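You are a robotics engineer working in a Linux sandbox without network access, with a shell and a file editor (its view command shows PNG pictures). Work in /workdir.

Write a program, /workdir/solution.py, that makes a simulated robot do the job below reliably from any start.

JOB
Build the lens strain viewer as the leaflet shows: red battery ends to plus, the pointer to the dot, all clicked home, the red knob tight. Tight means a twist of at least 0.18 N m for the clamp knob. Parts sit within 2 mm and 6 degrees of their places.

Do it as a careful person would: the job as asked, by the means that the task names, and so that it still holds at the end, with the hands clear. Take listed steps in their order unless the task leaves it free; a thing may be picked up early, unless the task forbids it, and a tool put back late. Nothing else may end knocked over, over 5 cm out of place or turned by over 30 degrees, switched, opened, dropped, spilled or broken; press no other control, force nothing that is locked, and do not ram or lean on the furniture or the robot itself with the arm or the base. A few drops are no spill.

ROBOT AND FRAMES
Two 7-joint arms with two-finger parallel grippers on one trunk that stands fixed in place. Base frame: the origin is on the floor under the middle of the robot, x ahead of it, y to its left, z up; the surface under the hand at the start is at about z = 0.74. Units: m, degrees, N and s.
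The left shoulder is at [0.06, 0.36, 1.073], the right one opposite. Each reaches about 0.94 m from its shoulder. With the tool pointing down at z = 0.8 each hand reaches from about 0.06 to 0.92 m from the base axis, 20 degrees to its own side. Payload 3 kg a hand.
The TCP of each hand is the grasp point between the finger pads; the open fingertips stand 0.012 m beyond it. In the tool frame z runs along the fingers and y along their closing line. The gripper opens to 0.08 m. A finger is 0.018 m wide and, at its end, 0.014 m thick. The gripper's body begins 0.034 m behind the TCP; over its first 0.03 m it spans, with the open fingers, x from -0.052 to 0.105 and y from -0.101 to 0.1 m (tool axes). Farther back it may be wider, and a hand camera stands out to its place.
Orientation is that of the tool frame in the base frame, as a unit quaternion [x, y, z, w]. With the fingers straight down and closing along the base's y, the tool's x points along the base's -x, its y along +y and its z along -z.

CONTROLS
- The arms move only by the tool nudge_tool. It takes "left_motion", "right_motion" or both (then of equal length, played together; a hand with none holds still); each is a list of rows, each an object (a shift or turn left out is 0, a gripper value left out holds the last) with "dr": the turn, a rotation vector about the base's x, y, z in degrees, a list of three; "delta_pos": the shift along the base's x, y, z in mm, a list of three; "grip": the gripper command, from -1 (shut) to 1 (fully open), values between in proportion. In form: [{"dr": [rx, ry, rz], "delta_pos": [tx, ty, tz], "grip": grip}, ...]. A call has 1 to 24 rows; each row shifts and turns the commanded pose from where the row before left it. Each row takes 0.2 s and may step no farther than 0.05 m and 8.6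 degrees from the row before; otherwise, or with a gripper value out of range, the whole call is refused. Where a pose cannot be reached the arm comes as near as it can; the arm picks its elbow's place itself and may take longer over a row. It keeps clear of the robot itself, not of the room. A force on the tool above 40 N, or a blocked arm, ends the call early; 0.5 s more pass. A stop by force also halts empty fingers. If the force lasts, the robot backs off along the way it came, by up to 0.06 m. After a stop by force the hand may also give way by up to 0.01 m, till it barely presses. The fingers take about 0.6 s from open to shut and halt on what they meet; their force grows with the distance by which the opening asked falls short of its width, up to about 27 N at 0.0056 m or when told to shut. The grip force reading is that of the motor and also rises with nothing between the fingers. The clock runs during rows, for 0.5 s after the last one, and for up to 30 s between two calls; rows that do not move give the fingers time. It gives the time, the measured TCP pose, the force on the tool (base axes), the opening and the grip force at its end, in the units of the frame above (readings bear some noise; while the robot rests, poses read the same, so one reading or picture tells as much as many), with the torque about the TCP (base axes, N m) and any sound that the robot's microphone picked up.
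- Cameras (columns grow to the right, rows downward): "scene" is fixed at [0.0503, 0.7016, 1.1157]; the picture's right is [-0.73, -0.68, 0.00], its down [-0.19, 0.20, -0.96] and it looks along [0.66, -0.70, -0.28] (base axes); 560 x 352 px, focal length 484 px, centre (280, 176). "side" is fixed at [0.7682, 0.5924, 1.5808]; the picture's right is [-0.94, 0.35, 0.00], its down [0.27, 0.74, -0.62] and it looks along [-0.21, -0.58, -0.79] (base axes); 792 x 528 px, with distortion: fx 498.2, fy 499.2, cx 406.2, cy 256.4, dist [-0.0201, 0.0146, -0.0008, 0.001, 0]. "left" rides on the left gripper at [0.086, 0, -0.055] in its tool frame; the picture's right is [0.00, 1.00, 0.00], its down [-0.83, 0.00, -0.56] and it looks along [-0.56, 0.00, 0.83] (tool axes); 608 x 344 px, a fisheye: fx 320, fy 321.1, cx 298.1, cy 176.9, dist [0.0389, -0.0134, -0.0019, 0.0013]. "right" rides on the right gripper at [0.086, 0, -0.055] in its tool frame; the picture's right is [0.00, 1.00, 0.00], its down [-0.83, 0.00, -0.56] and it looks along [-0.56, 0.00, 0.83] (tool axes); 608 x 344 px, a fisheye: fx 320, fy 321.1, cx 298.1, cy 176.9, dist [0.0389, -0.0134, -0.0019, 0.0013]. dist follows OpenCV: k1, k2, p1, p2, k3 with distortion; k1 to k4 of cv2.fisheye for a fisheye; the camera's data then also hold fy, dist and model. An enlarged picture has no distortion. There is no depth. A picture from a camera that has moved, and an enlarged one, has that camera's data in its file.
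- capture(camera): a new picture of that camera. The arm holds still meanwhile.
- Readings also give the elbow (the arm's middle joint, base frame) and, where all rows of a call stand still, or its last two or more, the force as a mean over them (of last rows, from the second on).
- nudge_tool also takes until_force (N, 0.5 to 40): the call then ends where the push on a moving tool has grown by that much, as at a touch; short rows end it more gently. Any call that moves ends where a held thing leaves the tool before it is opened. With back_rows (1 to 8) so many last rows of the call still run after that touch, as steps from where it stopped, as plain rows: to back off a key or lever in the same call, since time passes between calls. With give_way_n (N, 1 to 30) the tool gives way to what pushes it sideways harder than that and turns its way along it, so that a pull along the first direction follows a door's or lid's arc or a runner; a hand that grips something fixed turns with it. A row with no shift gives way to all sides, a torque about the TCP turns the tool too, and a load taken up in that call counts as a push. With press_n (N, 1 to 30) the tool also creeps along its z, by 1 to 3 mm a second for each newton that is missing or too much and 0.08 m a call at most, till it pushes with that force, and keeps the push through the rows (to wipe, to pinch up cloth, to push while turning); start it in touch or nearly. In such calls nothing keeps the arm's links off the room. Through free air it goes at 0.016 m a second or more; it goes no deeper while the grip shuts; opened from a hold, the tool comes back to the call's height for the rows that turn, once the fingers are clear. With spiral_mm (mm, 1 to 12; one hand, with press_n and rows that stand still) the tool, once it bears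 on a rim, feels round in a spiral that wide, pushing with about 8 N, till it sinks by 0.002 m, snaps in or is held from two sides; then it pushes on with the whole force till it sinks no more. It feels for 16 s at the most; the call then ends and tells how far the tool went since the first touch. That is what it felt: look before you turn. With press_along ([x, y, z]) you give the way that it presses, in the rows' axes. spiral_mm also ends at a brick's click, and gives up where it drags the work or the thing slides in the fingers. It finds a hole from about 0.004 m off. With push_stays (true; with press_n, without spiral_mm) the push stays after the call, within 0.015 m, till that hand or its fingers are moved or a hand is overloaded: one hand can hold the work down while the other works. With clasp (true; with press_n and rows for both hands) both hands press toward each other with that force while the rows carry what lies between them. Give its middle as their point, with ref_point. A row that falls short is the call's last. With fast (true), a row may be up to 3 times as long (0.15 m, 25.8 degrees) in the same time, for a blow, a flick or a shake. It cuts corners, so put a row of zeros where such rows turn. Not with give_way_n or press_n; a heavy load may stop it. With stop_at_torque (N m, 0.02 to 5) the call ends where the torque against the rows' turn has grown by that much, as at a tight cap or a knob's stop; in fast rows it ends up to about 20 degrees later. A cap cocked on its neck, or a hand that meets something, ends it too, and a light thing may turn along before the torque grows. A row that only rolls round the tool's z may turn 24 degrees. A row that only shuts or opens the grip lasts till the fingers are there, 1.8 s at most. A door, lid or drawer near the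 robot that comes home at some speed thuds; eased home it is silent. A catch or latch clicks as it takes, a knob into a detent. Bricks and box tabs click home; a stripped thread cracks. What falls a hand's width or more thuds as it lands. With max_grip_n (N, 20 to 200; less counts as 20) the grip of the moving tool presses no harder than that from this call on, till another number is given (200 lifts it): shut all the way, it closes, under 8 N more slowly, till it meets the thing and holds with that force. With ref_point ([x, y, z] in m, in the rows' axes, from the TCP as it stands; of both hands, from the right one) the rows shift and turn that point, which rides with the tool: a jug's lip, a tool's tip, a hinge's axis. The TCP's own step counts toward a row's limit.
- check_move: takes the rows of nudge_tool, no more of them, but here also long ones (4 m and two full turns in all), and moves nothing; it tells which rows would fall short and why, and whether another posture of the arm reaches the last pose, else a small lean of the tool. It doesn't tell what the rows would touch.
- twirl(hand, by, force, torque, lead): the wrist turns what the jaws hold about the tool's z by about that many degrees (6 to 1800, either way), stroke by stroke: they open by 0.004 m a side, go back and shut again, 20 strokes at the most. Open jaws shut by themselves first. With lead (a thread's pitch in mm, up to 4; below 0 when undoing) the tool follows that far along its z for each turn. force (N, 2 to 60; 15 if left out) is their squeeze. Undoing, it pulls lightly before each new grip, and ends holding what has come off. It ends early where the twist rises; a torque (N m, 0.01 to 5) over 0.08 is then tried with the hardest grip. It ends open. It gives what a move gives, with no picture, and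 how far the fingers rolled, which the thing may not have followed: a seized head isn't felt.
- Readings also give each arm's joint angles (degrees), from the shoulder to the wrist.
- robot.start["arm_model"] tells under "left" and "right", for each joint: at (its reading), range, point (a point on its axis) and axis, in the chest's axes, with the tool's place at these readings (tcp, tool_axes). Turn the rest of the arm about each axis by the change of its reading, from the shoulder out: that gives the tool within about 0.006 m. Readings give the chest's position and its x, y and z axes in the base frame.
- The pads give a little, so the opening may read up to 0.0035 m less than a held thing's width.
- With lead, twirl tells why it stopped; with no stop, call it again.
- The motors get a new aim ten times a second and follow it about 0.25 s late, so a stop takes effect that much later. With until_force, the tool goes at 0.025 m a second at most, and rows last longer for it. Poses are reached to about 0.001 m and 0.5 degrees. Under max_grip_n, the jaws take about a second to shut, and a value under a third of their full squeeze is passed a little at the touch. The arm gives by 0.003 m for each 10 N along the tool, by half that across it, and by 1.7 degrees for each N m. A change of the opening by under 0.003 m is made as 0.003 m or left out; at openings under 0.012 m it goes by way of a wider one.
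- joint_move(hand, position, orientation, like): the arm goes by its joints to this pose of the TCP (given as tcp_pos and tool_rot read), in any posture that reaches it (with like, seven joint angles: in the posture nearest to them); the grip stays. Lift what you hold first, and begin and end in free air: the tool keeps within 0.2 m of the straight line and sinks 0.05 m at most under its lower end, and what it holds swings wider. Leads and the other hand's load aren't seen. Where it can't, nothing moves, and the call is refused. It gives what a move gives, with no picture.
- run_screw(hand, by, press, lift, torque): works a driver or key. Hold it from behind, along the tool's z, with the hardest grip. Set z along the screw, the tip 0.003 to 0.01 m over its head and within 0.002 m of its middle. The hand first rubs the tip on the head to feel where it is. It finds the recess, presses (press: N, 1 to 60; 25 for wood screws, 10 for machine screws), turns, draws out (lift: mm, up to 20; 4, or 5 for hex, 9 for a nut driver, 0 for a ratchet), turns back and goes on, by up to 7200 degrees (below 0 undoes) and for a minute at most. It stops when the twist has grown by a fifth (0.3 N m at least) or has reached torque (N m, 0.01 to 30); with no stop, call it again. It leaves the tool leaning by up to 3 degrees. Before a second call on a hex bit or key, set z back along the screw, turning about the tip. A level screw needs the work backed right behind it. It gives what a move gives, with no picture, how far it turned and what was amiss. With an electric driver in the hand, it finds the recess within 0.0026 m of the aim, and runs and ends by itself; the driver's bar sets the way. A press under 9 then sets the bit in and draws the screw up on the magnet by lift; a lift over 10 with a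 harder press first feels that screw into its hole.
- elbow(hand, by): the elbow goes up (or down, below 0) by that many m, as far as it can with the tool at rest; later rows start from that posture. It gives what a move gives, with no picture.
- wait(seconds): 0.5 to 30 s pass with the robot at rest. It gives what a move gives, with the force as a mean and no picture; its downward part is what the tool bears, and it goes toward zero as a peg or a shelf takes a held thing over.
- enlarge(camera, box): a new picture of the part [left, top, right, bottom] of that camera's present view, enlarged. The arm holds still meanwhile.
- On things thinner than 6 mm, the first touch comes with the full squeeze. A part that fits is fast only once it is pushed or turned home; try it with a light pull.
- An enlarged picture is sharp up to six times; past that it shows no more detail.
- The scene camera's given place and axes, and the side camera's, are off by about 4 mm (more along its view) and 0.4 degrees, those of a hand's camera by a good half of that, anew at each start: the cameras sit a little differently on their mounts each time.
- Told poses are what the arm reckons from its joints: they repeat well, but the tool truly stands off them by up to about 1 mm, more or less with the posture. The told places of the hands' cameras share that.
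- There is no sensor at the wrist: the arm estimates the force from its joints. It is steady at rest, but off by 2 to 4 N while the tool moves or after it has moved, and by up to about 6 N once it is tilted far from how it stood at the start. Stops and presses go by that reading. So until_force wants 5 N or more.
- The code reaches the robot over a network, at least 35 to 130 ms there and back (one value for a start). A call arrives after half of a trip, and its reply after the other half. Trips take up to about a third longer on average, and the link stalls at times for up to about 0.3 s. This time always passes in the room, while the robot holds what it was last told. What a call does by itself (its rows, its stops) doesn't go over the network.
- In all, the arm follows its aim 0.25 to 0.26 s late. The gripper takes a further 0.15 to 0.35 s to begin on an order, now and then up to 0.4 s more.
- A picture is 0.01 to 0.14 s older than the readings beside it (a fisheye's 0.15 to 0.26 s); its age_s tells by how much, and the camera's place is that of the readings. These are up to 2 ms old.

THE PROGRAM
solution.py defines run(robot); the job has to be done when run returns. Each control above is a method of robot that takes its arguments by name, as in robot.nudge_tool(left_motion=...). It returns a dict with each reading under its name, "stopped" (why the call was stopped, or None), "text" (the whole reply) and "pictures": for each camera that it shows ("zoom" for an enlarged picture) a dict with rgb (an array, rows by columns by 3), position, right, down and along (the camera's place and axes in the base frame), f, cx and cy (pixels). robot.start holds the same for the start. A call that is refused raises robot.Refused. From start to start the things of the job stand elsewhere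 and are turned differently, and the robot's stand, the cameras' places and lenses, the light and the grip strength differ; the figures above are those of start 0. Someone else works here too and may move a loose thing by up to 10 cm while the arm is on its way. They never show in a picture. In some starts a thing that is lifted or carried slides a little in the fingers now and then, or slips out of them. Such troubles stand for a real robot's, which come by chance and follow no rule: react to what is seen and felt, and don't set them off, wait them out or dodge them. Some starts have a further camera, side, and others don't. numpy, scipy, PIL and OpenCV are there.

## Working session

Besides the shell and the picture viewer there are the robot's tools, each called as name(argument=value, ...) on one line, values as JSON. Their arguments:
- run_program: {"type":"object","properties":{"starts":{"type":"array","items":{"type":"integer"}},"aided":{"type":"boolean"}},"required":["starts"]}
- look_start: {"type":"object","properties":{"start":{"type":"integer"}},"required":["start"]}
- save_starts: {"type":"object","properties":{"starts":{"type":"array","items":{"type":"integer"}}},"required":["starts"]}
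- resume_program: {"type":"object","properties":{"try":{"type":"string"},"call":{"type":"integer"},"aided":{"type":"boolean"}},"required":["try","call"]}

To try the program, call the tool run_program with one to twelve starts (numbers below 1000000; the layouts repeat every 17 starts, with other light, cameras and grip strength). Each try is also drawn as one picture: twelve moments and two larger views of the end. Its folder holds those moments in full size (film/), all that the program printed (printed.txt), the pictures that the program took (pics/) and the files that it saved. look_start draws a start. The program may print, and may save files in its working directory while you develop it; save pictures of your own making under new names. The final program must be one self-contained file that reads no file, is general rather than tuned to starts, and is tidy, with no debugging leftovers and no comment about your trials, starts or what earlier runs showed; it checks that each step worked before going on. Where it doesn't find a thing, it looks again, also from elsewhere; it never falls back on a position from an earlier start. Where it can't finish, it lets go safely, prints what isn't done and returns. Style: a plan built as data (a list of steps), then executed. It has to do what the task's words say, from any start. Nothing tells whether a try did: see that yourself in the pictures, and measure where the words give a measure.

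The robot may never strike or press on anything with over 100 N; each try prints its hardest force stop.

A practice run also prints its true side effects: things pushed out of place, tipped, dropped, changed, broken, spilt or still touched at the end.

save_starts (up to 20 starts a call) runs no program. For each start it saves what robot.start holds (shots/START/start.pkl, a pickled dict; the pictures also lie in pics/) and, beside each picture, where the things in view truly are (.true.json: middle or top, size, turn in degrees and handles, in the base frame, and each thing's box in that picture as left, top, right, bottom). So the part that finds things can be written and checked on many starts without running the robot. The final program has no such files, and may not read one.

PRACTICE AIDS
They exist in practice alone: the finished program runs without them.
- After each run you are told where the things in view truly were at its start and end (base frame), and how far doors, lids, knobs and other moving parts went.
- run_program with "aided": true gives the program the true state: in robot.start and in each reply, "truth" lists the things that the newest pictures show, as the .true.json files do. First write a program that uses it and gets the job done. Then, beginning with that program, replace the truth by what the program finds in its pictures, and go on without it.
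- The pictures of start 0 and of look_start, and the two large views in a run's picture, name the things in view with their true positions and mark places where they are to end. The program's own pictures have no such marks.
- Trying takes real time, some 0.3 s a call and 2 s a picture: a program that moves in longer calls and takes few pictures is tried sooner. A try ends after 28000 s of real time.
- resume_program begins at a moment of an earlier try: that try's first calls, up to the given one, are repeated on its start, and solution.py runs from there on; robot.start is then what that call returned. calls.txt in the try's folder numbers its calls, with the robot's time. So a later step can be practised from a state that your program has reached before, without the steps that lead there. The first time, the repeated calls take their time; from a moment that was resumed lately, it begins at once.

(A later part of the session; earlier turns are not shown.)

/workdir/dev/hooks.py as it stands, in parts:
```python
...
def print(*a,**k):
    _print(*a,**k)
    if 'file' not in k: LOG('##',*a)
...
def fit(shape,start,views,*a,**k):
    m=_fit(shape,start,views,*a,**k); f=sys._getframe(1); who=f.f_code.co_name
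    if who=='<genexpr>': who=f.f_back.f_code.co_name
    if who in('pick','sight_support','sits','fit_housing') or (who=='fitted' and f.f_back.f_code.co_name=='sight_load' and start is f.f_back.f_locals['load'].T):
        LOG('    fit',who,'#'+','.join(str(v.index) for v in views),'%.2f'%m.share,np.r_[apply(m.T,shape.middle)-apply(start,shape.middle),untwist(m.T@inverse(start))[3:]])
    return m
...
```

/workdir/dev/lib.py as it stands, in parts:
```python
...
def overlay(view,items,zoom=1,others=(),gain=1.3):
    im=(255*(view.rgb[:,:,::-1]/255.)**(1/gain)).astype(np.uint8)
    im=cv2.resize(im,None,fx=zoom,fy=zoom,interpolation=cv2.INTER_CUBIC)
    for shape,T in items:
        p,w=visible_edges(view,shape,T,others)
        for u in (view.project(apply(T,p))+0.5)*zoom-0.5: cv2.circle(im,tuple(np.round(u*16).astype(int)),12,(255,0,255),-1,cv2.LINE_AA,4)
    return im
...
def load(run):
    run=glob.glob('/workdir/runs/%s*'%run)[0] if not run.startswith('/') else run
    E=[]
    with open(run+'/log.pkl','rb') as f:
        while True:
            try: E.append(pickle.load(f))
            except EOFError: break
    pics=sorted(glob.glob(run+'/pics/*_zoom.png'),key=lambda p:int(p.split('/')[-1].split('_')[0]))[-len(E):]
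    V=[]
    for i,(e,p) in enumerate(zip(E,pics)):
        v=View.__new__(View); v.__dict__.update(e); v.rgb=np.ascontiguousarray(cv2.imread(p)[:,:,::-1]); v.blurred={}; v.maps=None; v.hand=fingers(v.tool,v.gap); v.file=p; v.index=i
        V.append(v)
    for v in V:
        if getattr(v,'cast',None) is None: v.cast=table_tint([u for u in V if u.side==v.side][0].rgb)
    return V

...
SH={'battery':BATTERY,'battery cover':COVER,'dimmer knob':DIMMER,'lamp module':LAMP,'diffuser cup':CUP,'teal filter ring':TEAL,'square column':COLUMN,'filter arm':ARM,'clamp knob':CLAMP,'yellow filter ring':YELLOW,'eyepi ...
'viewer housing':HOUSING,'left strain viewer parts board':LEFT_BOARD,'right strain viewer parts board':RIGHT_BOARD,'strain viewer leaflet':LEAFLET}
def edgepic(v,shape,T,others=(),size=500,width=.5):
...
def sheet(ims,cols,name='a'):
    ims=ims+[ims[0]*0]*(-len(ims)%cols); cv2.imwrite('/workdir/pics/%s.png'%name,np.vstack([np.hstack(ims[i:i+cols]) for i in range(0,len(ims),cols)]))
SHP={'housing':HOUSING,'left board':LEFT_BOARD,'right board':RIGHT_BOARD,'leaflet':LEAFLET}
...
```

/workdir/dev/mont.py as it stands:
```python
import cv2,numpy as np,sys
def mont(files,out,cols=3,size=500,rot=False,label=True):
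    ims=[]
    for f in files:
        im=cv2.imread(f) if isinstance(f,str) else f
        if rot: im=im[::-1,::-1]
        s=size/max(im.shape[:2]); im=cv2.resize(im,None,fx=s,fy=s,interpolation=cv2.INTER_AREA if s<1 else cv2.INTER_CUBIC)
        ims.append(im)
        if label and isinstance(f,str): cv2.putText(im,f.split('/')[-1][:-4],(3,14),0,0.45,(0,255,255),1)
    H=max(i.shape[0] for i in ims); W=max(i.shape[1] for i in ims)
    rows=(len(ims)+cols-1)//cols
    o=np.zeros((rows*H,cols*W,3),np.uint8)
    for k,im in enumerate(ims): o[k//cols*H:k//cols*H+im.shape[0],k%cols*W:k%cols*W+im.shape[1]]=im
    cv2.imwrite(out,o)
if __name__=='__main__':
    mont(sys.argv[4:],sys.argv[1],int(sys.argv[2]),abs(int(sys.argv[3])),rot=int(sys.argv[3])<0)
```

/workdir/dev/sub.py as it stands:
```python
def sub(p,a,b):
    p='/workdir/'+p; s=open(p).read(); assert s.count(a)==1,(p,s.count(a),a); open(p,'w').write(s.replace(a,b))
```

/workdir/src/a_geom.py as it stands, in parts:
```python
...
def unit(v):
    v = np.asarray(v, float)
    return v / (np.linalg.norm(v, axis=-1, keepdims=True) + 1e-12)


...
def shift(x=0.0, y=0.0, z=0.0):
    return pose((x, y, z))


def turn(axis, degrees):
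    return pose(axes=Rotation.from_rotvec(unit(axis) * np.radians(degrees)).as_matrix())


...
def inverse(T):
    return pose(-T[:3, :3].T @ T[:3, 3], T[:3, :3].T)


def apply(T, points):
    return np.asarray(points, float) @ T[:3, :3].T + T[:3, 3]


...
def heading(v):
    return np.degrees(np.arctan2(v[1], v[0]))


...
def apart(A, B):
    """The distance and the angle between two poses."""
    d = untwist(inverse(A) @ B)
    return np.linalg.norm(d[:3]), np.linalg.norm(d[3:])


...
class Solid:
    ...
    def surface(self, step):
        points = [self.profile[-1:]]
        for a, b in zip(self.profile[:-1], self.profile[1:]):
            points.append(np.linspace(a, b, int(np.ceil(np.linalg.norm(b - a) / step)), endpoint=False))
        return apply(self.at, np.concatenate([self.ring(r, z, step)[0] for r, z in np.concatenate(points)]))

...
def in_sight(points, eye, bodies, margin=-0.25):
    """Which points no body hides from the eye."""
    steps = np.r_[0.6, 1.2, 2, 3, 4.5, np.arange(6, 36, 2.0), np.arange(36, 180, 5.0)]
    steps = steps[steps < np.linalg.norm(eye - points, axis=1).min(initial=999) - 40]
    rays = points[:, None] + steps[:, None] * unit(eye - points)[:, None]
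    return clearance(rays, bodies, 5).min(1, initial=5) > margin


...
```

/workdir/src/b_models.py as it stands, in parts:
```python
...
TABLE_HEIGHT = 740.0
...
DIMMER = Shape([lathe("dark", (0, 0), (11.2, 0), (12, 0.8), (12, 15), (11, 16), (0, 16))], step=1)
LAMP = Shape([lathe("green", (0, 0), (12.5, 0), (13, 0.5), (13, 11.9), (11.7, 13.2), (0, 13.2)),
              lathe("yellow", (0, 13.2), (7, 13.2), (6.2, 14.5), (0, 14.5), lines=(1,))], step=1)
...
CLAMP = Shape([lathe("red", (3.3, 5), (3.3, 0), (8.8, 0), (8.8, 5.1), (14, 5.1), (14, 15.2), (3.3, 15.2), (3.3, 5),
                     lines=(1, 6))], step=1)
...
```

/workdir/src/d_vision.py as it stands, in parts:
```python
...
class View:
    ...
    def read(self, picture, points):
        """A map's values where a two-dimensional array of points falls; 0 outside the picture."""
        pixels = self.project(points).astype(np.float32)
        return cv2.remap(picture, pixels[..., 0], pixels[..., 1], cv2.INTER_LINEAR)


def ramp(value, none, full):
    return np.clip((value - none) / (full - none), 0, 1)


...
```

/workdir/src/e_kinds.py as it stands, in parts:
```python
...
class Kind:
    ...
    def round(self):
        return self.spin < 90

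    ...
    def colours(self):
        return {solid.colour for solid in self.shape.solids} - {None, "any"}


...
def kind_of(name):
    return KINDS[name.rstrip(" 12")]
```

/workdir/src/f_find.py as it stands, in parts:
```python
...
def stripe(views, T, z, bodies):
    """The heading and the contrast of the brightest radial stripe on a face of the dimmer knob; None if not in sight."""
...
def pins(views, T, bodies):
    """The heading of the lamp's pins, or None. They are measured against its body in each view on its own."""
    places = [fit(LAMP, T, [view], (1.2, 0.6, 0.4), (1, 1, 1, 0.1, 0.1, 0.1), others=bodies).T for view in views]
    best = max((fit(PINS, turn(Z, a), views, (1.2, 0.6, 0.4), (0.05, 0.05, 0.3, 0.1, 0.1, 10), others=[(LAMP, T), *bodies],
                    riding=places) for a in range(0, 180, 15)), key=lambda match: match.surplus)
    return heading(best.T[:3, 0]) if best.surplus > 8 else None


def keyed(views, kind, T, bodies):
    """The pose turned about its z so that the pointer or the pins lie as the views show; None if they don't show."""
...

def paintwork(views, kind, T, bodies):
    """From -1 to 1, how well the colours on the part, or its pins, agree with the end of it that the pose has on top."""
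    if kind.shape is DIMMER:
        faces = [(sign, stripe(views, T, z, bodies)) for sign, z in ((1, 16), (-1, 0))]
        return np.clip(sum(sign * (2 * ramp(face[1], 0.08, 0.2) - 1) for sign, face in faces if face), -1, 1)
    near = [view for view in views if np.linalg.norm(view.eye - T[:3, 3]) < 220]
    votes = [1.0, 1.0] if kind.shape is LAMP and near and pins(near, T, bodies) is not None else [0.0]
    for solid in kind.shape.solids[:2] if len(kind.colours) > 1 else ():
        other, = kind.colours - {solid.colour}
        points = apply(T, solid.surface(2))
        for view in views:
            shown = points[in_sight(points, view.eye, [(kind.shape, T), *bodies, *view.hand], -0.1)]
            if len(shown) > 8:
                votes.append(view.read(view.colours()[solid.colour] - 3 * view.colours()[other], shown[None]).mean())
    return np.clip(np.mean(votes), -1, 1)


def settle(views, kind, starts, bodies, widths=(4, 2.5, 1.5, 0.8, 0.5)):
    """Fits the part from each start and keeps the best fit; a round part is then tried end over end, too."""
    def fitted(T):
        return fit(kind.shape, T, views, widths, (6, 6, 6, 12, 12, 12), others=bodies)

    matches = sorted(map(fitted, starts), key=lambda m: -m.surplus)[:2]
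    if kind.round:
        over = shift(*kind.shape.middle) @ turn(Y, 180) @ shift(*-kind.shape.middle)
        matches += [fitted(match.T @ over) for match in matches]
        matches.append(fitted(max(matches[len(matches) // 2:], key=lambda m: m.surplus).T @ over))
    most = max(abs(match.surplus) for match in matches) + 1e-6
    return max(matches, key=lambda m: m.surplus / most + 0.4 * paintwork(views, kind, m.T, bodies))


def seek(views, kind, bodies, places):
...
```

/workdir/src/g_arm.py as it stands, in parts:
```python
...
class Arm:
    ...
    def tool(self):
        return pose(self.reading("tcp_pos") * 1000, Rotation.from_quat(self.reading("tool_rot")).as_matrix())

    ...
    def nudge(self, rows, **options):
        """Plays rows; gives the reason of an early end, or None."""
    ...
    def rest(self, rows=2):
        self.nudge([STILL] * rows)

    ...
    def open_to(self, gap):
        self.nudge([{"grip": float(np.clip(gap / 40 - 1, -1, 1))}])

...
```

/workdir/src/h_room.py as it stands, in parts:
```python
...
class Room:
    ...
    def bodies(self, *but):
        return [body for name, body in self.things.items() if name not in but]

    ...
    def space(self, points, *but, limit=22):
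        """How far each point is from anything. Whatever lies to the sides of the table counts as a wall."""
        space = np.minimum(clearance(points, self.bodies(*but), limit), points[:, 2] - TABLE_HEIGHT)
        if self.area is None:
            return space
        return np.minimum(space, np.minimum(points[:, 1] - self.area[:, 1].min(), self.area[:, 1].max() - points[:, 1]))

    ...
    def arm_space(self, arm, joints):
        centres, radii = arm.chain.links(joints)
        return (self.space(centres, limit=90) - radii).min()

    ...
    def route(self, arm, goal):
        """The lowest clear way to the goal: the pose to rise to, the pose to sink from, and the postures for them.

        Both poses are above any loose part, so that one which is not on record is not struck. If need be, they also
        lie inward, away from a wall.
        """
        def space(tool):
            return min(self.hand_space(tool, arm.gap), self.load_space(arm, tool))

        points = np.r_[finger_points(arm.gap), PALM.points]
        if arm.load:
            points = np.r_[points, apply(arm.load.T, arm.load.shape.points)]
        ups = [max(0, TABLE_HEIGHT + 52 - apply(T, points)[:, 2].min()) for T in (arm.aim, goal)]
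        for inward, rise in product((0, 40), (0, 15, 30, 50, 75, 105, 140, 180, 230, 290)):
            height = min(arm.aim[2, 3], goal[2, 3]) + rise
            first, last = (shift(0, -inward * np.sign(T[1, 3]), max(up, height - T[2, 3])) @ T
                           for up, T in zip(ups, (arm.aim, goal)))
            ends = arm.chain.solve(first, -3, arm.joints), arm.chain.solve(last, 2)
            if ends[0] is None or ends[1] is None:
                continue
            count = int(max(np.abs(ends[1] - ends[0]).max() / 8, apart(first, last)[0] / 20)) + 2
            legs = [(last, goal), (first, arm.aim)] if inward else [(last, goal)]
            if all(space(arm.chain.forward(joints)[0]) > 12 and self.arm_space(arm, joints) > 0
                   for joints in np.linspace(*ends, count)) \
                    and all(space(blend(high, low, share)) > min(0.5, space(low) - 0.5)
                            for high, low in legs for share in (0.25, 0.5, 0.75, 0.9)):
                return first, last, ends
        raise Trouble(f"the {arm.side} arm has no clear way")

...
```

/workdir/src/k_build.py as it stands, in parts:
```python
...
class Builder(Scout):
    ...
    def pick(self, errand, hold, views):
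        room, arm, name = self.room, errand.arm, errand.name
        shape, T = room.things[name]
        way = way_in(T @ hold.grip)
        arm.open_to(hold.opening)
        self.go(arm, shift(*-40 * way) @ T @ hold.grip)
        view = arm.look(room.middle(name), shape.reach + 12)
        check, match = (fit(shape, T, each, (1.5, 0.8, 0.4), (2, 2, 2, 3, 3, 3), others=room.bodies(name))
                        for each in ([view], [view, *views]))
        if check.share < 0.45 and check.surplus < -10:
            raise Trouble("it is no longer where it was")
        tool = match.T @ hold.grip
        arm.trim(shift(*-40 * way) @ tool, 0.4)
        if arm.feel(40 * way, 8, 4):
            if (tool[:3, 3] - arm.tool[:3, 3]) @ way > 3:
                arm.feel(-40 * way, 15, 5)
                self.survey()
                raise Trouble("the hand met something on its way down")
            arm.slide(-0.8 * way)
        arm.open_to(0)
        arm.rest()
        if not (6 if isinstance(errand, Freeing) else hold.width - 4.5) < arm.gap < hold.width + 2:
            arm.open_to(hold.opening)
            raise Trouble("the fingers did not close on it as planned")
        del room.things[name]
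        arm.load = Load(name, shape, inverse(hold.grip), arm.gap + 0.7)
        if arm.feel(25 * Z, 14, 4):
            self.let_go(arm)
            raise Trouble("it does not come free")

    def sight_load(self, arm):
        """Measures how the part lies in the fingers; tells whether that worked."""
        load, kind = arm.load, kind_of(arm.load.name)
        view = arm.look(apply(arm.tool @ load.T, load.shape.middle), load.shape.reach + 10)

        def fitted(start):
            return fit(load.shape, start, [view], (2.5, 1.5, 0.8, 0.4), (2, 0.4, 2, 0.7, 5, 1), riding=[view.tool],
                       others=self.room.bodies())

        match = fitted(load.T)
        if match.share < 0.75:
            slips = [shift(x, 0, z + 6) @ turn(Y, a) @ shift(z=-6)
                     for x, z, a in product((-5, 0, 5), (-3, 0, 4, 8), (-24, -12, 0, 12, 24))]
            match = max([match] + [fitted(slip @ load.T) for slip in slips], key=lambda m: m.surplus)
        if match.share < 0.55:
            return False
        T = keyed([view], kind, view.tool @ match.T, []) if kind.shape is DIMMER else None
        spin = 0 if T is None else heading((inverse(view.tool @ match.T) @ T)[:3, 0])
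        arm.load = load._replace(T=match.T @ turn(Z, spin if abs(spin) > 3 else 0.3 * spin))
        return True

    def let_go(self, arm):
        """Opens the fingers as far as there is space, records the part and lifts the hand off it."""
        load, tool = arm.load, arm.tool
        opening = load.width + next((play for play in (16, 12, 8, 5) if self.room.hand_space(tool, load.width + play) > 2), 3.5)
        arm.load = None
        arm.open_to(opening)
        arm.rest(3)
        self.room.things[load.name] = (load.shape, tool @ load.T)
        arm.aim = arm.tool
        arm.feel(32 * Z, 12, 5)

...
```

View /workdir/pics/a.png

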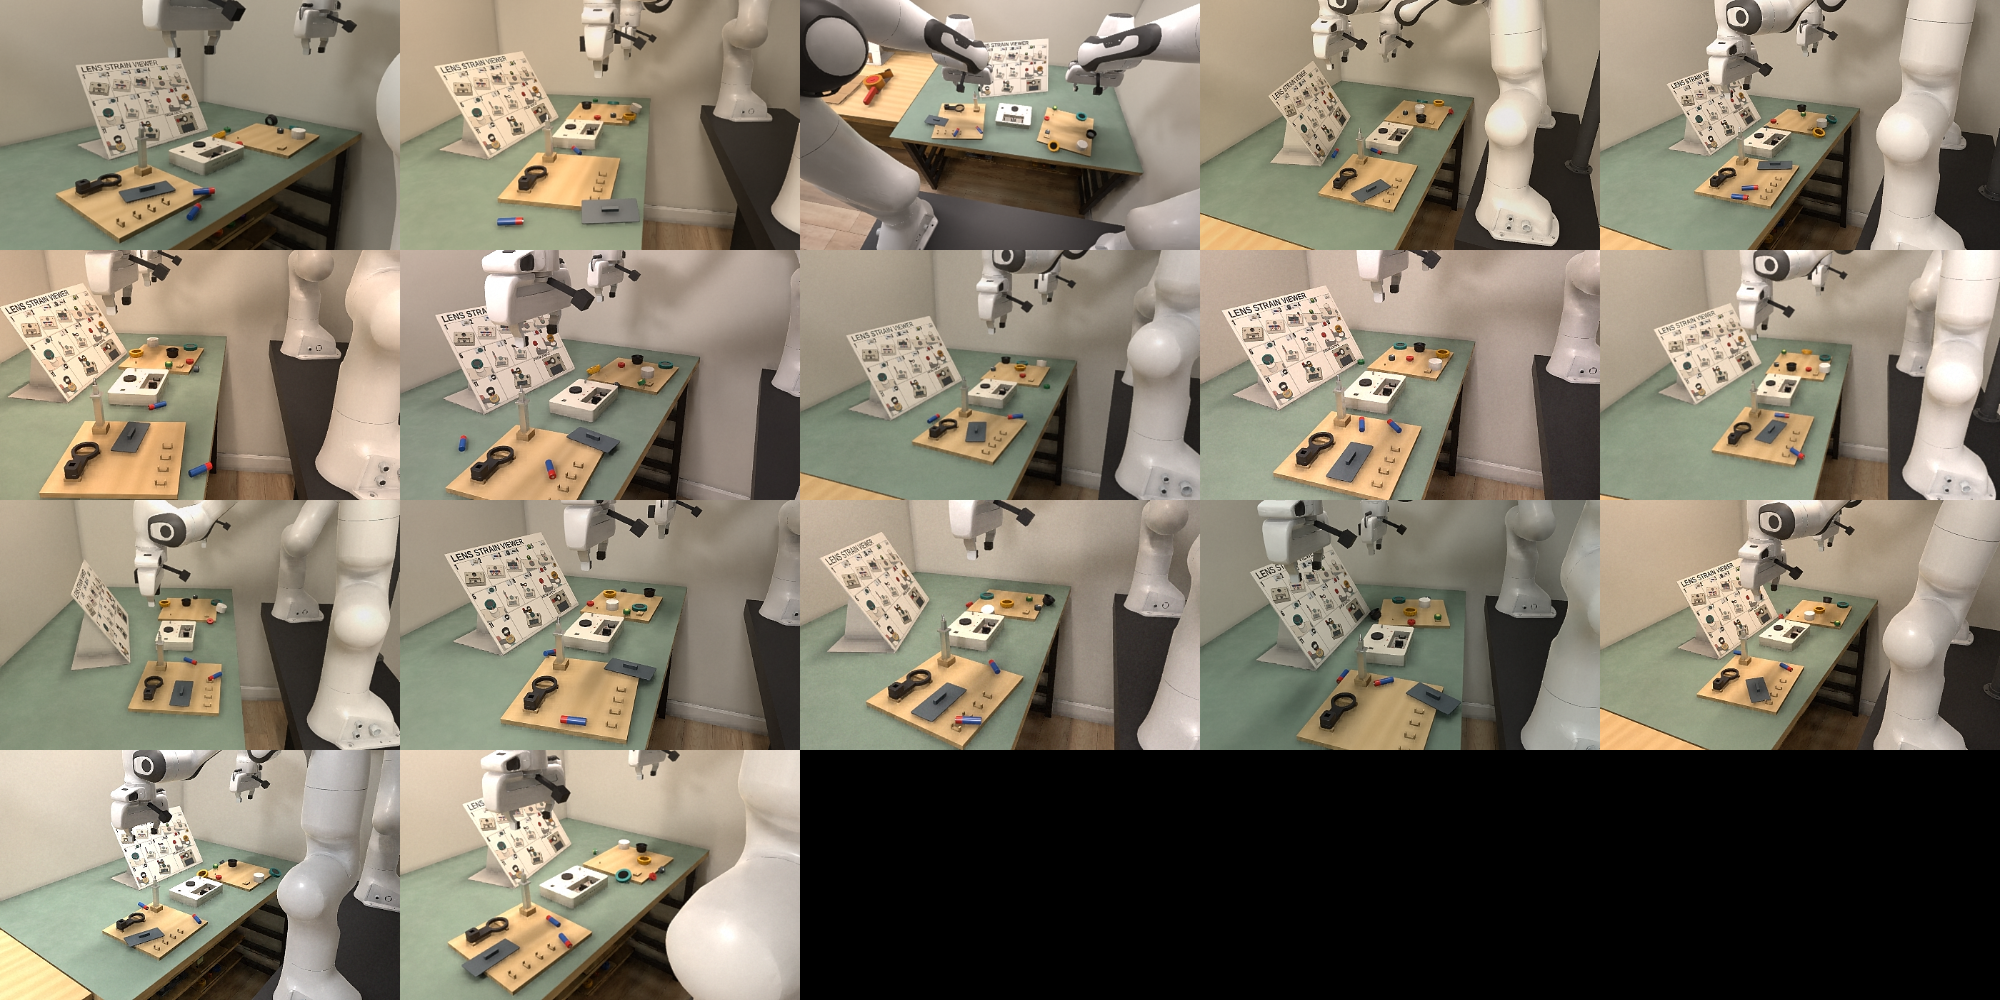

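```bash
cd /workdir && cat > dev/t.py <<'E'
from lib import *
for d in sorted(glob.glob('/workdir/runs/03[3-6]*')):
    E=[]
    with open(d+'/log.pkl','rb') as f:
        while True:
            try: E.append(pickle.load(f))
            except EOFError: break
    for e in E:
        if e['tag']=='cover:approach' and e['truth']:
            h=[t for t in e['truth'] if t['name']=='viewer housing']; B=sorted([t for t in e['truth'] if t['name']=='battery'],key=lambda t:t['centre'][1])
            if h and len(B)==2: print(d[-11:],[(np.subtract(t['centre'],h[0]['centre'])*1000).round(1).tolist()+[t['yaw']] for t in B],h[0]['yaw'],B[0]['size'],(e['things']['housing'][:2,3]-np.array(h[0]['centre'][:2])*1000).round(1))
            break
E
cd dev; python t.py
```

```text
033_start51 [[-37.0, -29.0, 3.0, -90.0], [-38.0, 29.0, 2.0, -91.0]] -90.0 [0.05, 0.014, 0.015] [-0.8  0.3]
033_start53 [[-37.0, -29.0, 2.0, -89.0], [-37.0, 28.0, 2.0, -90.0]] -89.0 [0.05, 0.014, 0.015] [ 1.3 -0.6]
033_start65 [[-37.0, -28.0, 2.0, -90.0], [-38.0, 29.0, 2.0, -90.0]] -90.0 [0.05, 0.014, 0.015] [0.4 0.1]
034_start72 [[-37.0, -28.0, 2.0, -90.0], [-37.0, 29.0, 3.0, -91.0]] -90.0 [0.05, 0.014, 0.015] [-0.5  0.8]
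034_start73 [[-37.0, -29.0, 3.0, -89.0], [-38.0, 29.0, 3.0, -90.0]] -90.0 [0.05, 0.014, 0.015] [-0.2  1. ]
034_start74 [[-37.0, -29.0, 2.0, -90.0], [-37.0, 29.0, 2.0, -89.0]] -90.0 [0.05, 0.014, 0.015] [ 0.6 -0.2]
034_start75 [[-36.0, -29.0, 3.0, -90.0], [-37.0, 29.0, 2.0, -90.0]] -89.0 [0.05, 0.014, 0.015] [1.7 2.7]
034_start76 [[-37.0, -29.0, 2.0, -90.0], [-38.0, 28.0, 2.0, -90.0]] -90.0 [0.05, 0.014, 0.015] [-0.4 -0.1]
035_start68 [[-37.0, -28.0, 2.0, -90.0], [-37.0, 29.0, 3.0, -90.0]] -90.0 [0.05, 0.014, 0.015] [-0.4  0.5]
035_start76 [[-37.0, -28.0, 3.0, -90.0], [-37.0, 29.0, 2.0, -90.0]] -90.0 [0.05, 0.014, 0.015] [0.2 0.5]
035_start77 [[-37.0, -28.0, 3.0, -90.0], [-37.0, 29.0, 2.0, -90.0]] -90.0 [0.05, 0.014, 0.015] [-0.1  0.1]
035_start78 [[-37.0, -29.0, 2.0, -89.0], [-38.0, 28.0, 2.0, -89.0]] -89.0 [0.05, 0.014, 0.015] [0.5 1.1]
035_start79 [[-37.0, -29.0, 2.0, -90.0], [-37.0, 29.0, 2.0, -91.0]] -90.0 [0.05, 0.014, 0.015] [-0.2  0.1]
035_start80 [[-37.0, -29.0, 2.0, -90.0], [-37.0, 28.0, 3.0, -90.0]] -90.0 [0.05, 0.014, 0.015] [-0.1  0.2]
035_start84 [[-37.0, -29.0, 2.0, -90.0], [-37.0, 28.0, 3.0, -90.0]] -90.0 [0.05, 0.014, 0.015] [-1.3 -0.2]
036_start86 [[-38.0, -28.0, 3.0, -90.0], [-38.0, 29.0, 2.0, -90.0]] -90.0 [0.05, 0.014, 0.015] [-0.6  0.3]
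036_start88 [[-37.0, -32.0, 12.0, -90.0], [-37.0, 29.0, 2.0, -91.0]] -90.0 [0.05, 0.014, 0.015] [-0.1  0.3]
036_start90 [[-37.0, -29.0, 3.0, -90.0], [-37.0, 29.0, 4.0, -89.0]] -90.0 [0.05, 0.014, 0.015] [-0.   0.2]
036_start95 [[-37.0, -29.0, 2.0, -90.0], [-37.0, 29.0, 3.0, -90.0]] -90.0 [0.05, 0.014, 0.015] [0.5 0.6]
036_start98 [[-37.0, -29.0, 9.0, -89.0], [-37.0, 29.0, 2.0, -90.0]] -90.0 [0.05, 0.014, 0.015] [0.5 0.8]
```

```bash
cd /workdir && cat > dev/t.py <<'E'
from sub import sub
sub('src/h_room.py','''        """How far each point is from anything. Whatever lies to the sides of the table counts as a wall."""''','''        """How far each point is from anything. A wall is to the table's right, and a table with things on it to its left."""''')
sub('src/h_room.py','''        return np.minimum(space, np.minimum(points[:, 1] - self.area[:, 1].min(), self.area[:, 1].max() - points[:, 1]))''',
'''        left = np.maximum(self.area[:, 1].max() - points[:, 1], points[:, 2] - TABLE_HEIGHT - 200)
        return np.minimum(space, np.minimum(points[:, 1] - self.area[:, 1].min(), left))''')
sub('src/h_room.py','''        for inward, rise in product''','''        least = min(0, self.arm_space(arm, arm.joints) - 4)
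        for inward, rise in product''')
sub('src/h_room.py','self.arm_space(arm, joints) > 0\n','self.arm_space(arm, joints) > least\n')
sub('src/g_arm.py','''        self.nudge([{"grip": float(np.clip(gap / 40 - 1, -1, 1))}])''','''        """Moves the fingers; once more if they were halted by a stop. Tells whether they got their way."""
        return any(self.nudge([{"grip": float(np.clip(gap / 40 - 1, -1, 1))}]) is None for _ in range(2))''')
sub('src/k_build.py','''        arm.open_to(0)
        arm.rest()
        if not (6 if isinstance(errand, Freeing) else hold.width - 4.5) < arm.gap < hold.width + 2:''','''        shut = arm.open_to(0)
        arm.rest()
        if not (shut and (6 if isinstance(errand, Freeing) else hold.width - 4.5) < arm.gap < hold.width + 2):''')
# paintwork split
s=open('/workdir/src/f_find.py').read()
a=s.index('def paintwork'); b=s.index('def settle')
s=s[:a]+'''def paintwork(views, kind, T, bodies):
    """From -1 to 1, how well a part of two colours shows them where the pose has them."""
    votes = [0.0]
    for solid in kind.shape.solids[:2] if len(kind.colours) > 1 else ():
        other, = kind.colours - {solid.colour}
        points = apply(T, solid.surface(2))
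        for view in views:
            shown = points[in_sight(points, view.eye, [(kind.shape, T), *bodies, *view.hand], -0.1)]
            if len(shown) > 8:
                votes.append(view.read(view.colours()[solid.colour] - 3 * view.colours()[other], shown[None]).mean())
    return np.clip(np.mean(votes), -1, 1)


def right_way_up(views, kind, T, bodies):
    """From -1 to 1, how well the stripe, the pins or the colours agree with the end that the pose has on top."""
    if kind.shape is DIMMER:
        faces = [(sign, stripe(views, T, z, bodies)) for sign, z in ((1, 16), (-1, 0))]
        return np.clip(sum(sign * (2 * ramp(face[1], 0.08, 0.2) - 1) for sign, face in faces if face), -1, 1)
    near = [view for view in views if np.linalg.norm(view.eye - T[:3, 3]) < 220]
    pinned = kind.shape is LAMP and len(near) > 0 and pins(near, T, bodies) is not None
    return 0.7 * paintwork(views, kind, T, bodies) + 0.3 if pinned else paintwork(views, kind, T, bodies)


def likeliest(views, kind, starts, bodies, leeway, axes=None):
    """The best fit from several starts close to each other, of which the first is the expected one."""
    matches = [fit(kind.shape, T, views, (2.5, 1.5, 0.8, 0.4), leeway, axes, bodies) for T in starts]
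    return max(matches, key=lambda m: m.share + m.surplus / 1000 + 0.4 * paintwork(views, kind, m.T, bodies)
               + 0.12 * (m is matches[0]))


'''+s[b:]
s=s.replace("m.surplus / most + 0.4 * paintwork(views, kind, m.T, bodies))","m.surplus / most + 0.4 * right_way_up(views, kind, m.T, bodies))")
open('/workdir/src/f_find.py','w').write(s)
s=open('/workdir/src/k_build.py').read()
a=s.index('''
        def fitted(start):
            return fit(load.shape'''); b=s.index('    def let_go')
s=s[:a]+'''        slips = [shift(x, 0, z + 6) @ turn(Y, a) @ shift(z=-6)
                 for x, z, a in product((0, -5, 5), (0, -3, 4, 8), (0, -12, 12, -24, 24))]
        match = likeliest([view], kind, [view.tool @ slip @ load.T for slip in slips], self.room.bodies(),
                          (2, 0.4, 2, 0.7, 5, 1), view.tool)
        if match.share < 0.55 or paintwork([view], kind, match.T, self.room.bodies()) < -0.2:
            return False
        T = keyed([view], kind, match.T, []) if kind.shape is DIMMER else None
        spin = 0 if T is None else heading((inverse(match.T) @ T)[:3, 0])
        arm.load = load._replace(T=inverse(view.tool) @ match.T @ turn(Z, spin if abs(spin) > 3 else 0.3 * spin))
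        return True

'''+s[b:]
open('/workdir/src/k_build.py','w').write(s)
E
cd dev && python t.py && cat > ts.py <<'E'
"""replays logged sight_load views"""
from lib import *
NM={'battery':'battery','cover':'battery cover','dimmer knob':'dimmer knob','lamp':'lamp module','diffuser cup':'diffuser cup','teal ring':'teal filter ring','column':'square column','filter arm':'filter arm','clamp knob':'clamp knob','yellow ring':'yellow filter ring','eyepiece':'eyepiece'}
import time
for g in sys.argv[1:]:
  for d in sorted(glob.glob('/workdir/runs/'+g+'*')):
    V=load(d); n=0; t0=time.time()
    for v in V:
        if not v.tag.endswith('sight_load'): continue
        kind=kind_of(v.load[0]); bodies=[(SHP.get(m) or kind_of(m).shape,P) for m,P in v.things.items()]
        slips = [shift(x, 0, z + 6) @ turn(Y, a) @ shift(z=-6) for x, z, a in product((0, -5, 5), (0, -3, 4, 8), (0, -12, 12, -24, 24))]
        S=[v.tool@s@v.load[1] for s in slips]
        m=likeliest([v],kind,S,bodies,(2, 0.4, 2, 0.7, 5, 1), v.tool); f=likeliest([v],kind,S[:1],bodies,(2, 0.4, 2, 0.7, 5, 1), v.tool)
        tr=[np.array(t['centre'])*1000 for t in v.truth if t['name']==NM[kind.name]]
        def err(m):
            c=apply(m.T,kind.shape.middle-[0,0,3.9*(kind.shape is LAMP)]); return min([c-t for t in tr],key=np.linalg.norm,default=np.zeros(3))
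        n+=1; p=paintwork([v],kind,m.T,bodies)
        if apart(m.T,f.T)[0]>.01 or np.abs(err(m)).max()>2.2 or m.share<.7 or (len(kind.colours)>1 and p<.2):
            print(d[-11:],v.index,kind.name,'first %.2f'%f.share,err(f).round(1),'| best %.2f paint %.2f'%(m.share,p),err(m).round(1),'turn %.0f'%apart(m.T,f.T)[1],flush=True)
        v.blurred={}; v.maps=None
    print(d[-11:],n,'%.0fs'%(time.time()-t0))
E
(python ts.py 036 > /tmp/a.txt &  python ts.py 035_start7 035_start8 > /tmp/b.txt; wait; cat /tmp/a.txt /tmp/b.txt)
```

```text
036_start86 26 battery first 0.16 [ 1.6 -1.4 -0.7] | best 0.45 paint 0.18 [ 4.9 -4.6  0. ] turn 24
036_start86 39 cover first 0.39 [ -22.8 -136.1   23.2] | best 0.52 paint 0.00 [ -22.9 -137.9   15.1] turn 4
036_start86 40 cover first 0.07 [  7.3 347.6  -4.1] | best 0.23 paint 0.00 [ 12.5 342.4  -0.6] turn 22
036_start86 61 cover first 0.17 [-0.9  1.6 -2.7] | best 0.25 paint 0.00 [-0.4  1.1 -2.6] turn 12
036_start86 80 lamp first 0.95 [ 0.   0.2 -0.4] | best 0.95 paint 0.17 [ 0.   0.2 -0.4] turn 0
036_start86 84 lamp first 0.99 [-0.7  0.3 -0.4] | best 0.99 paint 0.05 [-0.7  0.3 -0.4] turn 0
036_start86 18 53s
036_start88 24 battery first 0.67 [ 0.3 -0.   4.5] | best 1.00 paint 0.42 [0.2 0.9 0.6] turn 1
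036_start88 25 battery first 0.87 [-0.4  3.9 -5.4] | best 1.00 paint 0.41 [-0.3  0.8 -0.1] turn 24
036_start88 27 battery first 0.87 [-0.5  3.6 -9.4] | best 0.91 paint 0.09 [-0.5  8.  -8. ] turn 23
036_start88 68 cover first 0.41 [-0.2  0.1  5.6] | best 0.84 paint 0.00 [ 1.2  0.  -1.2] turn 1
036_start88 82 cover first 0.63 [ 0.   1.5 -1.1] | best 0.98 paint 0.00 [ 0.1  0.2 -1.1] turn 8
036_start88 86 cover first 0.81 [ 0.4  0.  -0.8] | best 0.95 paint 0.00 [ 0.4  0.1 -1.1] turn 4
036_start88 92 cover first 0.67 [-0.1 -0.1  4.4] | best 0.95 paint 0.00 [ 0.3 -0.4 -1.5] turn 5
036_start88 100 cover first 0.74 [ 0.2  0.1 -1.5] | best 0.93 paint 0.00 [ 0.1 -0.  -0.5] turn 2
036_start88 117 cover first 0.69 [-0.4 -0.1 -2.3] | best 0.96 paint 0.00 [-0.4 -0.6 -1.4] turn 6
036_start88 136 cover first 0.78 [ 0.2  3.6 -1.7] | best 0.78 paint 0.00 [ 0.2  3.6 -1.7] turn 0
036_start88 139 cover first 0.56 [-0.3  2.4 -1.1] | best 0.97 paint 0.00 [-0.3 -0.3 -0.8] turn 6
036_start88 155 cover first 0.50 [ 0.2  1.1 -3.9] | best 0.87 paint 0.00 [ 0.2  2.  -0.7] turn 9
036_start88 156 cover first 0.83 [ 0.7  1.9 -1. ] | best 0.93 paint 0.00 [ 0.6 -0.9 -1.6] turn 1
036_start88 38 123s
036_start90 46 battery first 1.00 [-0.2  2.3  0.7] | best 1.00 paint 0.37 [-0.2  2.3  0.7] turn 0
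036_start90 19 54s
036_start95 51 lamp first 1.00 [ 0.5  1.6 -0.2] | best 1.00 paint -0.08 [ 0.5  1.6 -0.2] turn 0
036_start95 15 43s
036_start98 25 battery first 0.80 [ 0.8  2.6 -8.7] | best 0.99 paint 0.47 [ 0.7  7.8 -6.6] turn 27
036_start98 79 cover first 0.67 [0.8 0.3 0. ] | best 0.67 paint 0.00 [0.8 0.3 0. ] turn 0
036_start98 97 cover first 0.63 [0.2 2.4 0.2] | best 0.63 paint 0.00 [0.2 2.4 0.2] turn 0
036_start98 32 106s
035_start71 27 battery first 0.23 [-1.6  0.9  0.4] | best 0.37 paint 0.12 [ 1.6 -2.3  3.3] turn 12
035_start71 2 7s
035_start76 20 battery first 0.99 [-0.4  2.2  0.1] | best 0.99 paint 0.19 [-0.4  2.2  0.1] turn 0
035_start76 23 battery first 0.76 [-0.2  3.6 -1.9] | best 0.98 paint 0.39 [-0.2  1.6  0.5] turn 14
035_start76 24 battery first 0.86 [-0.1  3.7 -1.9] | best 1.00 paint 0.35 [ 0.1 -0.5 -1. ] turn 15
035_start76 26 battery first 0.37 [ -0.2   2.5 -12.7] | best 0.72 paint 0.14 [-0.2 -3.8 -5.7] turn 25
035_start76 75 battery first 0.70 [ 0.1 -0.  -5.5] | best 0.94 paint 0.46 [ 0.1 -1.  -1.5] turn 4
035_start76 98 lamp first 0.88 [ 0.2 -0.  -6.3] | best 0.88 paint -0.01 [ 0.2 -0.  -6.3] turn 0
035_start76 106 lamp first 0.96 [ 0.3 -0.  -0.1] | best 0.96 paint 0.09 [ 0.3 -0.  -0.1] turn 0
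035_start76 146 clamp knob first 0.87 [-0.6 -0.9  0.8] | best 0.98 paint 0.00 [ 1.9  1.4 -1.8] turn 4
035_start76 149 clamp knob first 0.88 [-1.1 -0.2  0.6] | best 0.99 paint 0.00 [ 1.2  1.9 -1.6] turn 4
035_start76 22 68s
035_start77 71 diffuser cup first 0.54 [-1.1 -1.   2.8] | best 0.95 paint 0.00 [ 0.6  0.7 -0.5] turn 1
035_start77 16 48s
035_start78 33 battery first 1.00 [-0.7  2.3  2. ] | best 1.00 paint 0.42 [-0.7  2.3  2. ] turn 0
035_start78 36 battery first 0.85 [-0.3  2.2  0.4] | best 1.00 paint 0.48 [-0.3  2.9  2.5] turn 5
035_start78 43 cover first 0.73 [-0.2 -0.8  0.1] | best 0.80 paint 0.00 [-0.4 -0.8 -0.8] turn 1
035_start78 6 22s
035_start79 15 43s
035_start80 14 42s
035_start84 55 lamp first 0.95 [ 0.4  0.6 -0.2] | best 0.95 paint 0.07 [ 0.4  0.6 -0.2] turn 0
035_start84 63 lamp first 0.83 [-0.4  5.9 -0.5] | best 0.66 paint 0.32 [-0.4  4.9  7.3] turn 24
035_start84 67 lamp first 0.96 [-0.1  0.3 -0.3] | best 0.96 paint 0.09 [-0.1  0.3 -0.3] turn 0
035_start84 19 52s
```

```bash
cd /workdir && sed -n '/===== clamp/,/clamp knob: built/p' runs/035_start76/log.txt | cut -c1-170 | head -20; cat > dev/t.py <<'E'
from lib import *
V=load('035_start76'); ims=[]
for k in (146,149):
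    v=V[k]; kind=kind_of(v.load[0]); bodies=[(SHP.get(m) or kind_of(m).shape,P) for m,P in v.things.items()]
    slips = [shift(x, 0, z + 6) @ turn(Y, a) @ shift(z=-6) for x, z, a in product((0, -5, 5), (0, -3, 4, 8), (0, -12, 12, -24, 24))]
    S=[v.tool@s@v.load[1] for s in slips]
    print(apply(S[0],CLAMP.middle),[t for t in v.truth if t['name']=='clamp knob'])
    for m in (likeliest([v],kind,S[:1],bodies,(2, 0.4, 2, 0.7, 5, 1), v.tool),likeliest([v],kind,S,bodies,(2, 0.4, 2, 0.7, 5, 1), v.tool)):
        ims.append(cv2.resize(overlay(v,[(CLAMP,m.T)],2),(800,800),interpolation=cv2.INTER_AREA)[100:700]); print(apply(m.T,CLAMP.middle),m.T[:3,2])
sheet(ims,2)
E
cd dev; python t.py
```

```text
[794 1190] ===== clamp knob real 1545
[803 1202]   inspect clamp knob #142,143 1s at [ 602. -264.  759.] tilt 1 yaw 121 | err [-0.1  0.8 -0.4] true tilt 0 yaw -118
[803 1202]   choose Building right 0s price 1 play 18 tilt 1>0 goal [656.  69. 882.] tilt 0
[807 1207]     fit pick #144 1.00 [ 0.8  0.2 -0.5 -0.   0.7 -0. ]
[807 1207]     fit pick #144,142,143 0.96 [ 0.2 -0.3  0.2  0.4  1.  -0. ]
[816 1218]   picked gap 27.1/28.0
[820 1222]     fit fit_housing #145 0.97 [ 0.3 -0.2  0.  -0.  -0.   0. ]
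[823 1226]     fit fitted #146 0.87 [ 0.9  0.   2.9  0.   2.2 -0. ]
[824 1226]     fit sight_support #147 0.67 [ 0.1  0.7 -0.  -0.  -0.   0. ]
[831 1234]   lower False height 14.6 off [ 0.  -0.4] [ 0.2 -0.5  0.6]
[833 1235]     fit sight_support #148 0.67 [ 0.1 -0.1 -0.  -0.  -0.   0. ]
[836 1236]     fit fitted #149 0.88 [-0.3  0.   0.3  0.  -0.1 -0. ]
[837 1236]     fit sight_support #150 0.71 [-0.3  0.2 -0.   0.  -0.  -0. ]
[842 1244]     ! nudge_tool ['the right tool went since the first touch: [-0.0009, 0.0002, -0.0073]', 'stopped in row 4 (right hand): it sank and bears again, or is held 
[842 1244]   lower True height 6.3 off [-1.5 -0.2] [ 1.9 -1.   0.9]
[843 1306]     ! twirl ['fingers rolled: 900.0', 'strokes: 7'] [654.1  69.7 904.2] [0.26, 0.13, -0.12]
[844 1368]     ! twirl ['fingers rolled: 900.0', 'strokes: 7'] [654.6  70.  900.7] [0.02, 0.08, -0.04]
[845 1407]     ! twirl ['fingers rolled: 365.0', 'strokes: 5', 'stopped: the twist at the wrist rose to the torque asked for'] [654.5  71.2 899.4] [0.22, 0.26, -0.11]
[847 1409]     fit sits #151 0.98 [-1.2  1.3 -0.9 -0.9  0.1 -0. ]
[847 1409]   confirmed at [656.  70. 889.] tilt 0 yaw 0 | err [ 1.7 -0.2 -0.6] true tilt 0 yaw -133
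[656.1   68.68 916.7 ] [{'name': 'clamp knob', 'centre': [0.656, 0.069, 0.913], 'size': [0.028, 0.028, 0.015], 'yaw': -121.0, 'tilt': 1, 'foot_top_z': [0.905, 0.921]}]
[655.43  68.07 913.83] [0.03 0.03 1.  ]
[657.94  70.37 911.21] [-0.02 -0.02  1.  ]
[655.64  69.53 916.9 ] [{'name': 'clamp knob', 'centre': [0.657, 0.07, 0.916], 'size': [0.028, 0.028, 0.015], 'yaw': -121.0, 'tilt': 3, 'foot_top_z': [0.908, 0.925]}]
[655.85  69.79 916.62] [-0. -0.  1.]
[658.22  71.91 914.39] [-0.05 -0.05  1.  ]
```

View /workdir/pics/a.png

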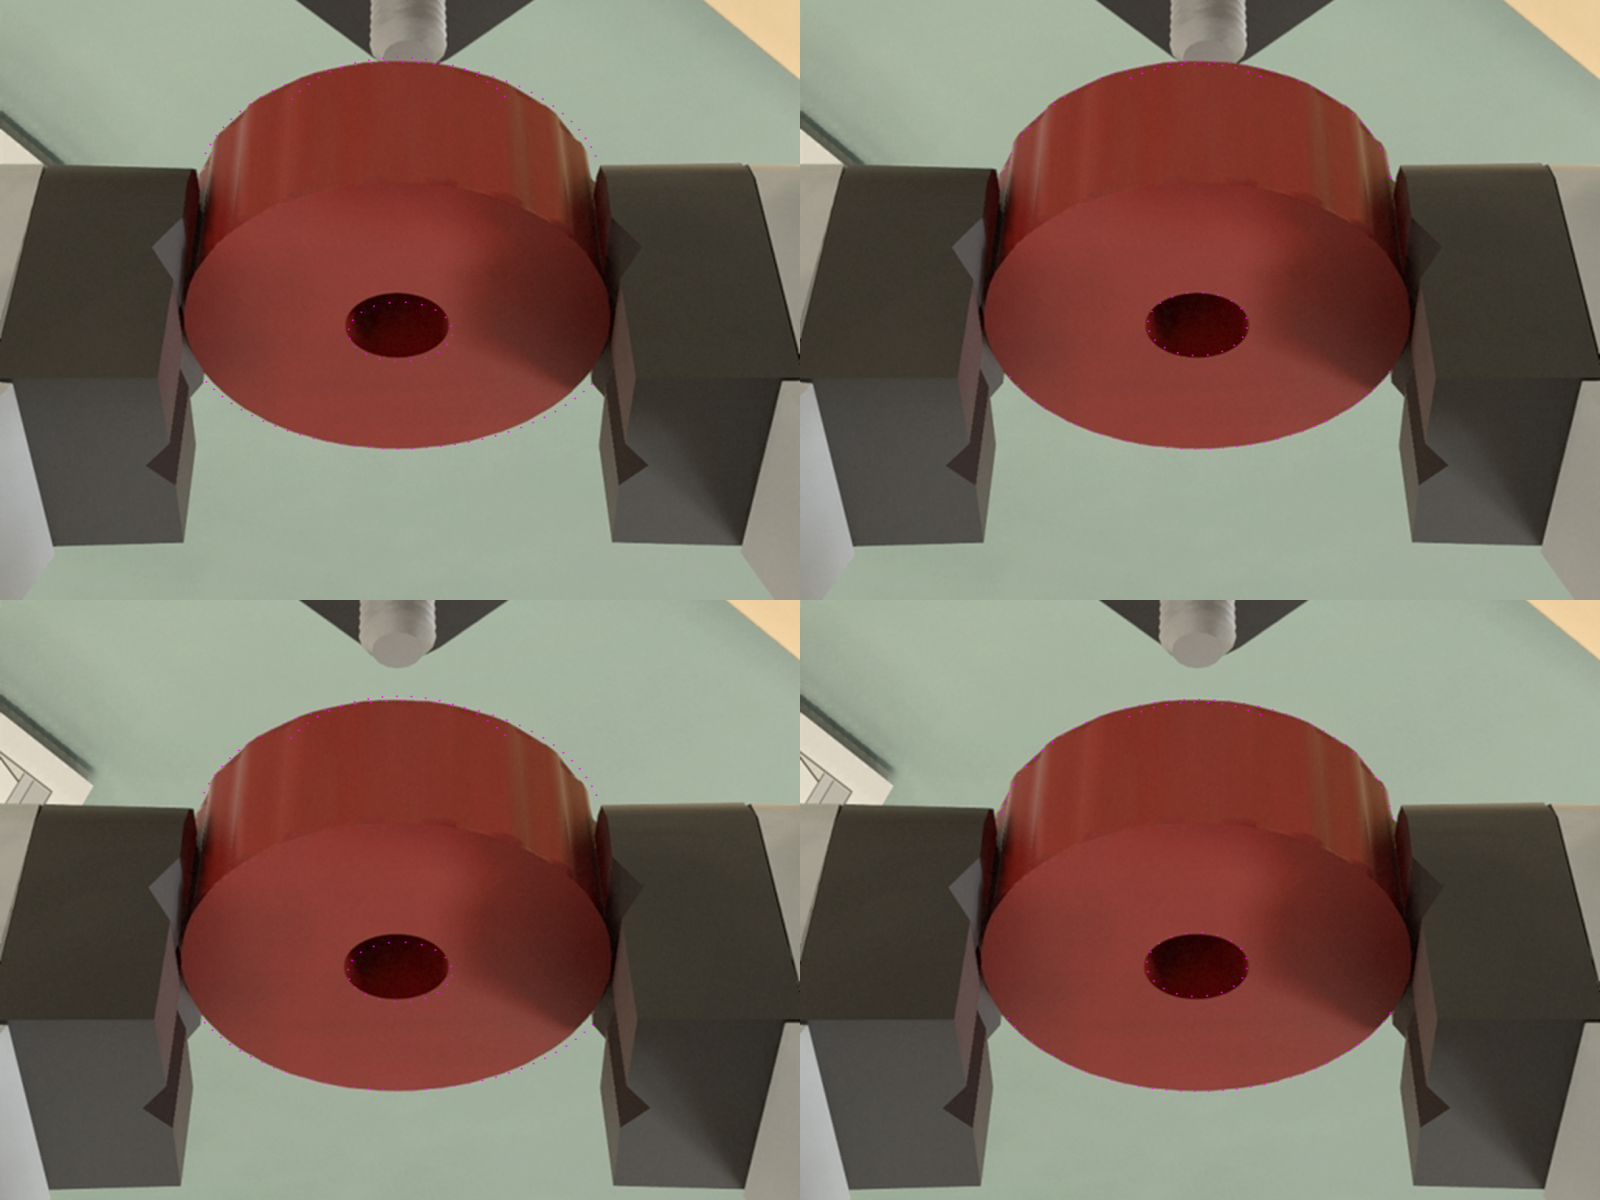

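```bash
cd /workdir && cat > dev/t.py <<'E'
from lib import *
NM={'battery':'battery','cover':'battery cover','dimmer knob':'dimmer knob','lamp':'lamp module','diffuser cup':'diffuser cup','teal ring':'teal filter ring','column':'square column','filter arm':'filter arm','clamp knob':'clamp knob','yellow ring':'yellow filter ring','eyepiece':'eyepiece'}
out=[]
for d in sorted(glob.glob('/workdir/runs/03[456]*')):
    V=load(d)
    for v in V:
        if not v.tag.endswith('sight_load') or not v.load: continue
        kind=kind_of(v.load[0]); tr=[np.array(t['centre'])*1000 for t in v.truth if t['name']==NM[kind.name]]
        if not tr: continue
        T=v.tool@v.load[1]; c=apply(T,kind.shape.middle-[0,0,3.9*(kind.shape is LAMP)]); t=min(tr,key=lambda t:np.linalg.norm(t-c))
        if np.linalg.norm(t-c)>6 or (kind.name!='battery' and T[2,2]<.99): continue
        bodies=[(SHP.get(m) or kind_of(m).shape,P) for m,P in v.things.items()]
        v.blurred={}
        out.append((kind.name,v,T,t,bodies))
import pickle
R={}
for n,v,T,t,bodies in out:
    kind=kind_of(n); c0=kind.shape.middle-[0,0,3.9*(kind.shape is LAMP)]
    S=[shift(*(t-apply(T,c0))+k*unit(t-v.eye))@T for k in (0,2,-2)]
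    m=max((fit(kind.shape,s,[v],(1.5,.8,.4,.4),(4,1,4,1,8,1),v.tool,bodies) for s in S),key=lambda m:m.share)
    v.blurred={}; v.maps=None
    if m.share>.8: R.setdefault(n,[]).append(np.r_[(apply(m.T,c0)-t)@v.tool[:3,:3],(apply(m.T,c0)-t)@unit(t-v.eye),(t-apply(T,c0))@v.tool[:3,:3]])
for n,r in R.items(): r=np.array(r); print('%-13s'%n,len(r),'fit err tool xyz, ray',np.median(r[:,:4],0),'sd',r[:,:4].std(0),'| truth-prior',np.median(r[:,4:],0),r[:,4:].std(0))
E
cd dev; python t.py
```

```text
battery       61 fit err tool xyz, ray [ 1.59 -0.16 -0.88 -1.88] sd [0.71 0.43 0.63 0.86] | truth-prior [-0.01  0.12  0.  ] [0.76 0.44 0.83]
dimmer knob   20 fit err tool xyz, ray [-0.19 -0.11  0.6   0.55] sd [0.53 0.35 0.33 0.47] | truth-prior [ 0.16  0.06 -0.4 ] [0.55 0.42 0.68]
lamp          22 fit err tool xyz, ray [-0.48  0.18  1.07  0.94] sd [0.55 0.39 0.42 0.6 ] | truth-prior [-0.13 -0.15 -0.56] [0.51 0.43 0.81]
diffuser cup  15 fit err tool xyz, ray [-0.07  0.06  0.16  0.19] sd [0.28 0.41 0.35 0.22] | truth-prior [-0.2  -0.22  0.1 ] [0.37 0.43 1.21]
teal ring     14 fit err tool xyz, ray [-0.07  0.3   0.37  0.42] sd [0.32 0.51 0.38 0.35] | truth-prior [-0.1  -0.34 -0.59] [0.54 0.5  0.46]
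column        11 fit err tool xyz, ray [ 0.02 -0.15 -0.07  0.1 ] sd [0.5  0.7  0.36 0.44] | truth-prior [ 0.07  0.19 -0.6 ] [0.5  0.68 0.3 ]
clamp knob    17 fit err tool xyz, ray [-1.04  0.07  1.17  1.73] sd [0.4  0.45 0.44 0.47] | truth-prior [ 0.07 -0.22 -0.5 ] [0.41 0.49 1.09]
yellow ring   39 fit err tool xyz, ray [-0.28 -0.03  0.61  0.55] sd [0.33 0.46 0.31 0.33] | truth-prior [ 0.17 -0.01 -0.6 ] [0.49 0.47 0.44]
eyepiece      13 fit err tool xyz, ray [-0.3   0.21  0.54  0.54] sd [0.24 0.42 0.41 0.33] | truth-prior [-0.06 -0.13 -0.2 ] [0.5  0.45 0.53]
filter arm    6 fit err tool xyz, ray [-0.84  0.05  0.71  1.08] sd [0.62 0.47 0.21 0.56] | truth-prior [ 0.26  0.02 -0.76] [0.56 0.41 0.26]
cover         37 fit err tool xyz, ray [-0.15  0.14  1.03  0.83] sd [0.56 0.46 0.35 0.53] | truth-prior [-0.12 -0.1  -0.77] [0.94 0.48 1.38]
```

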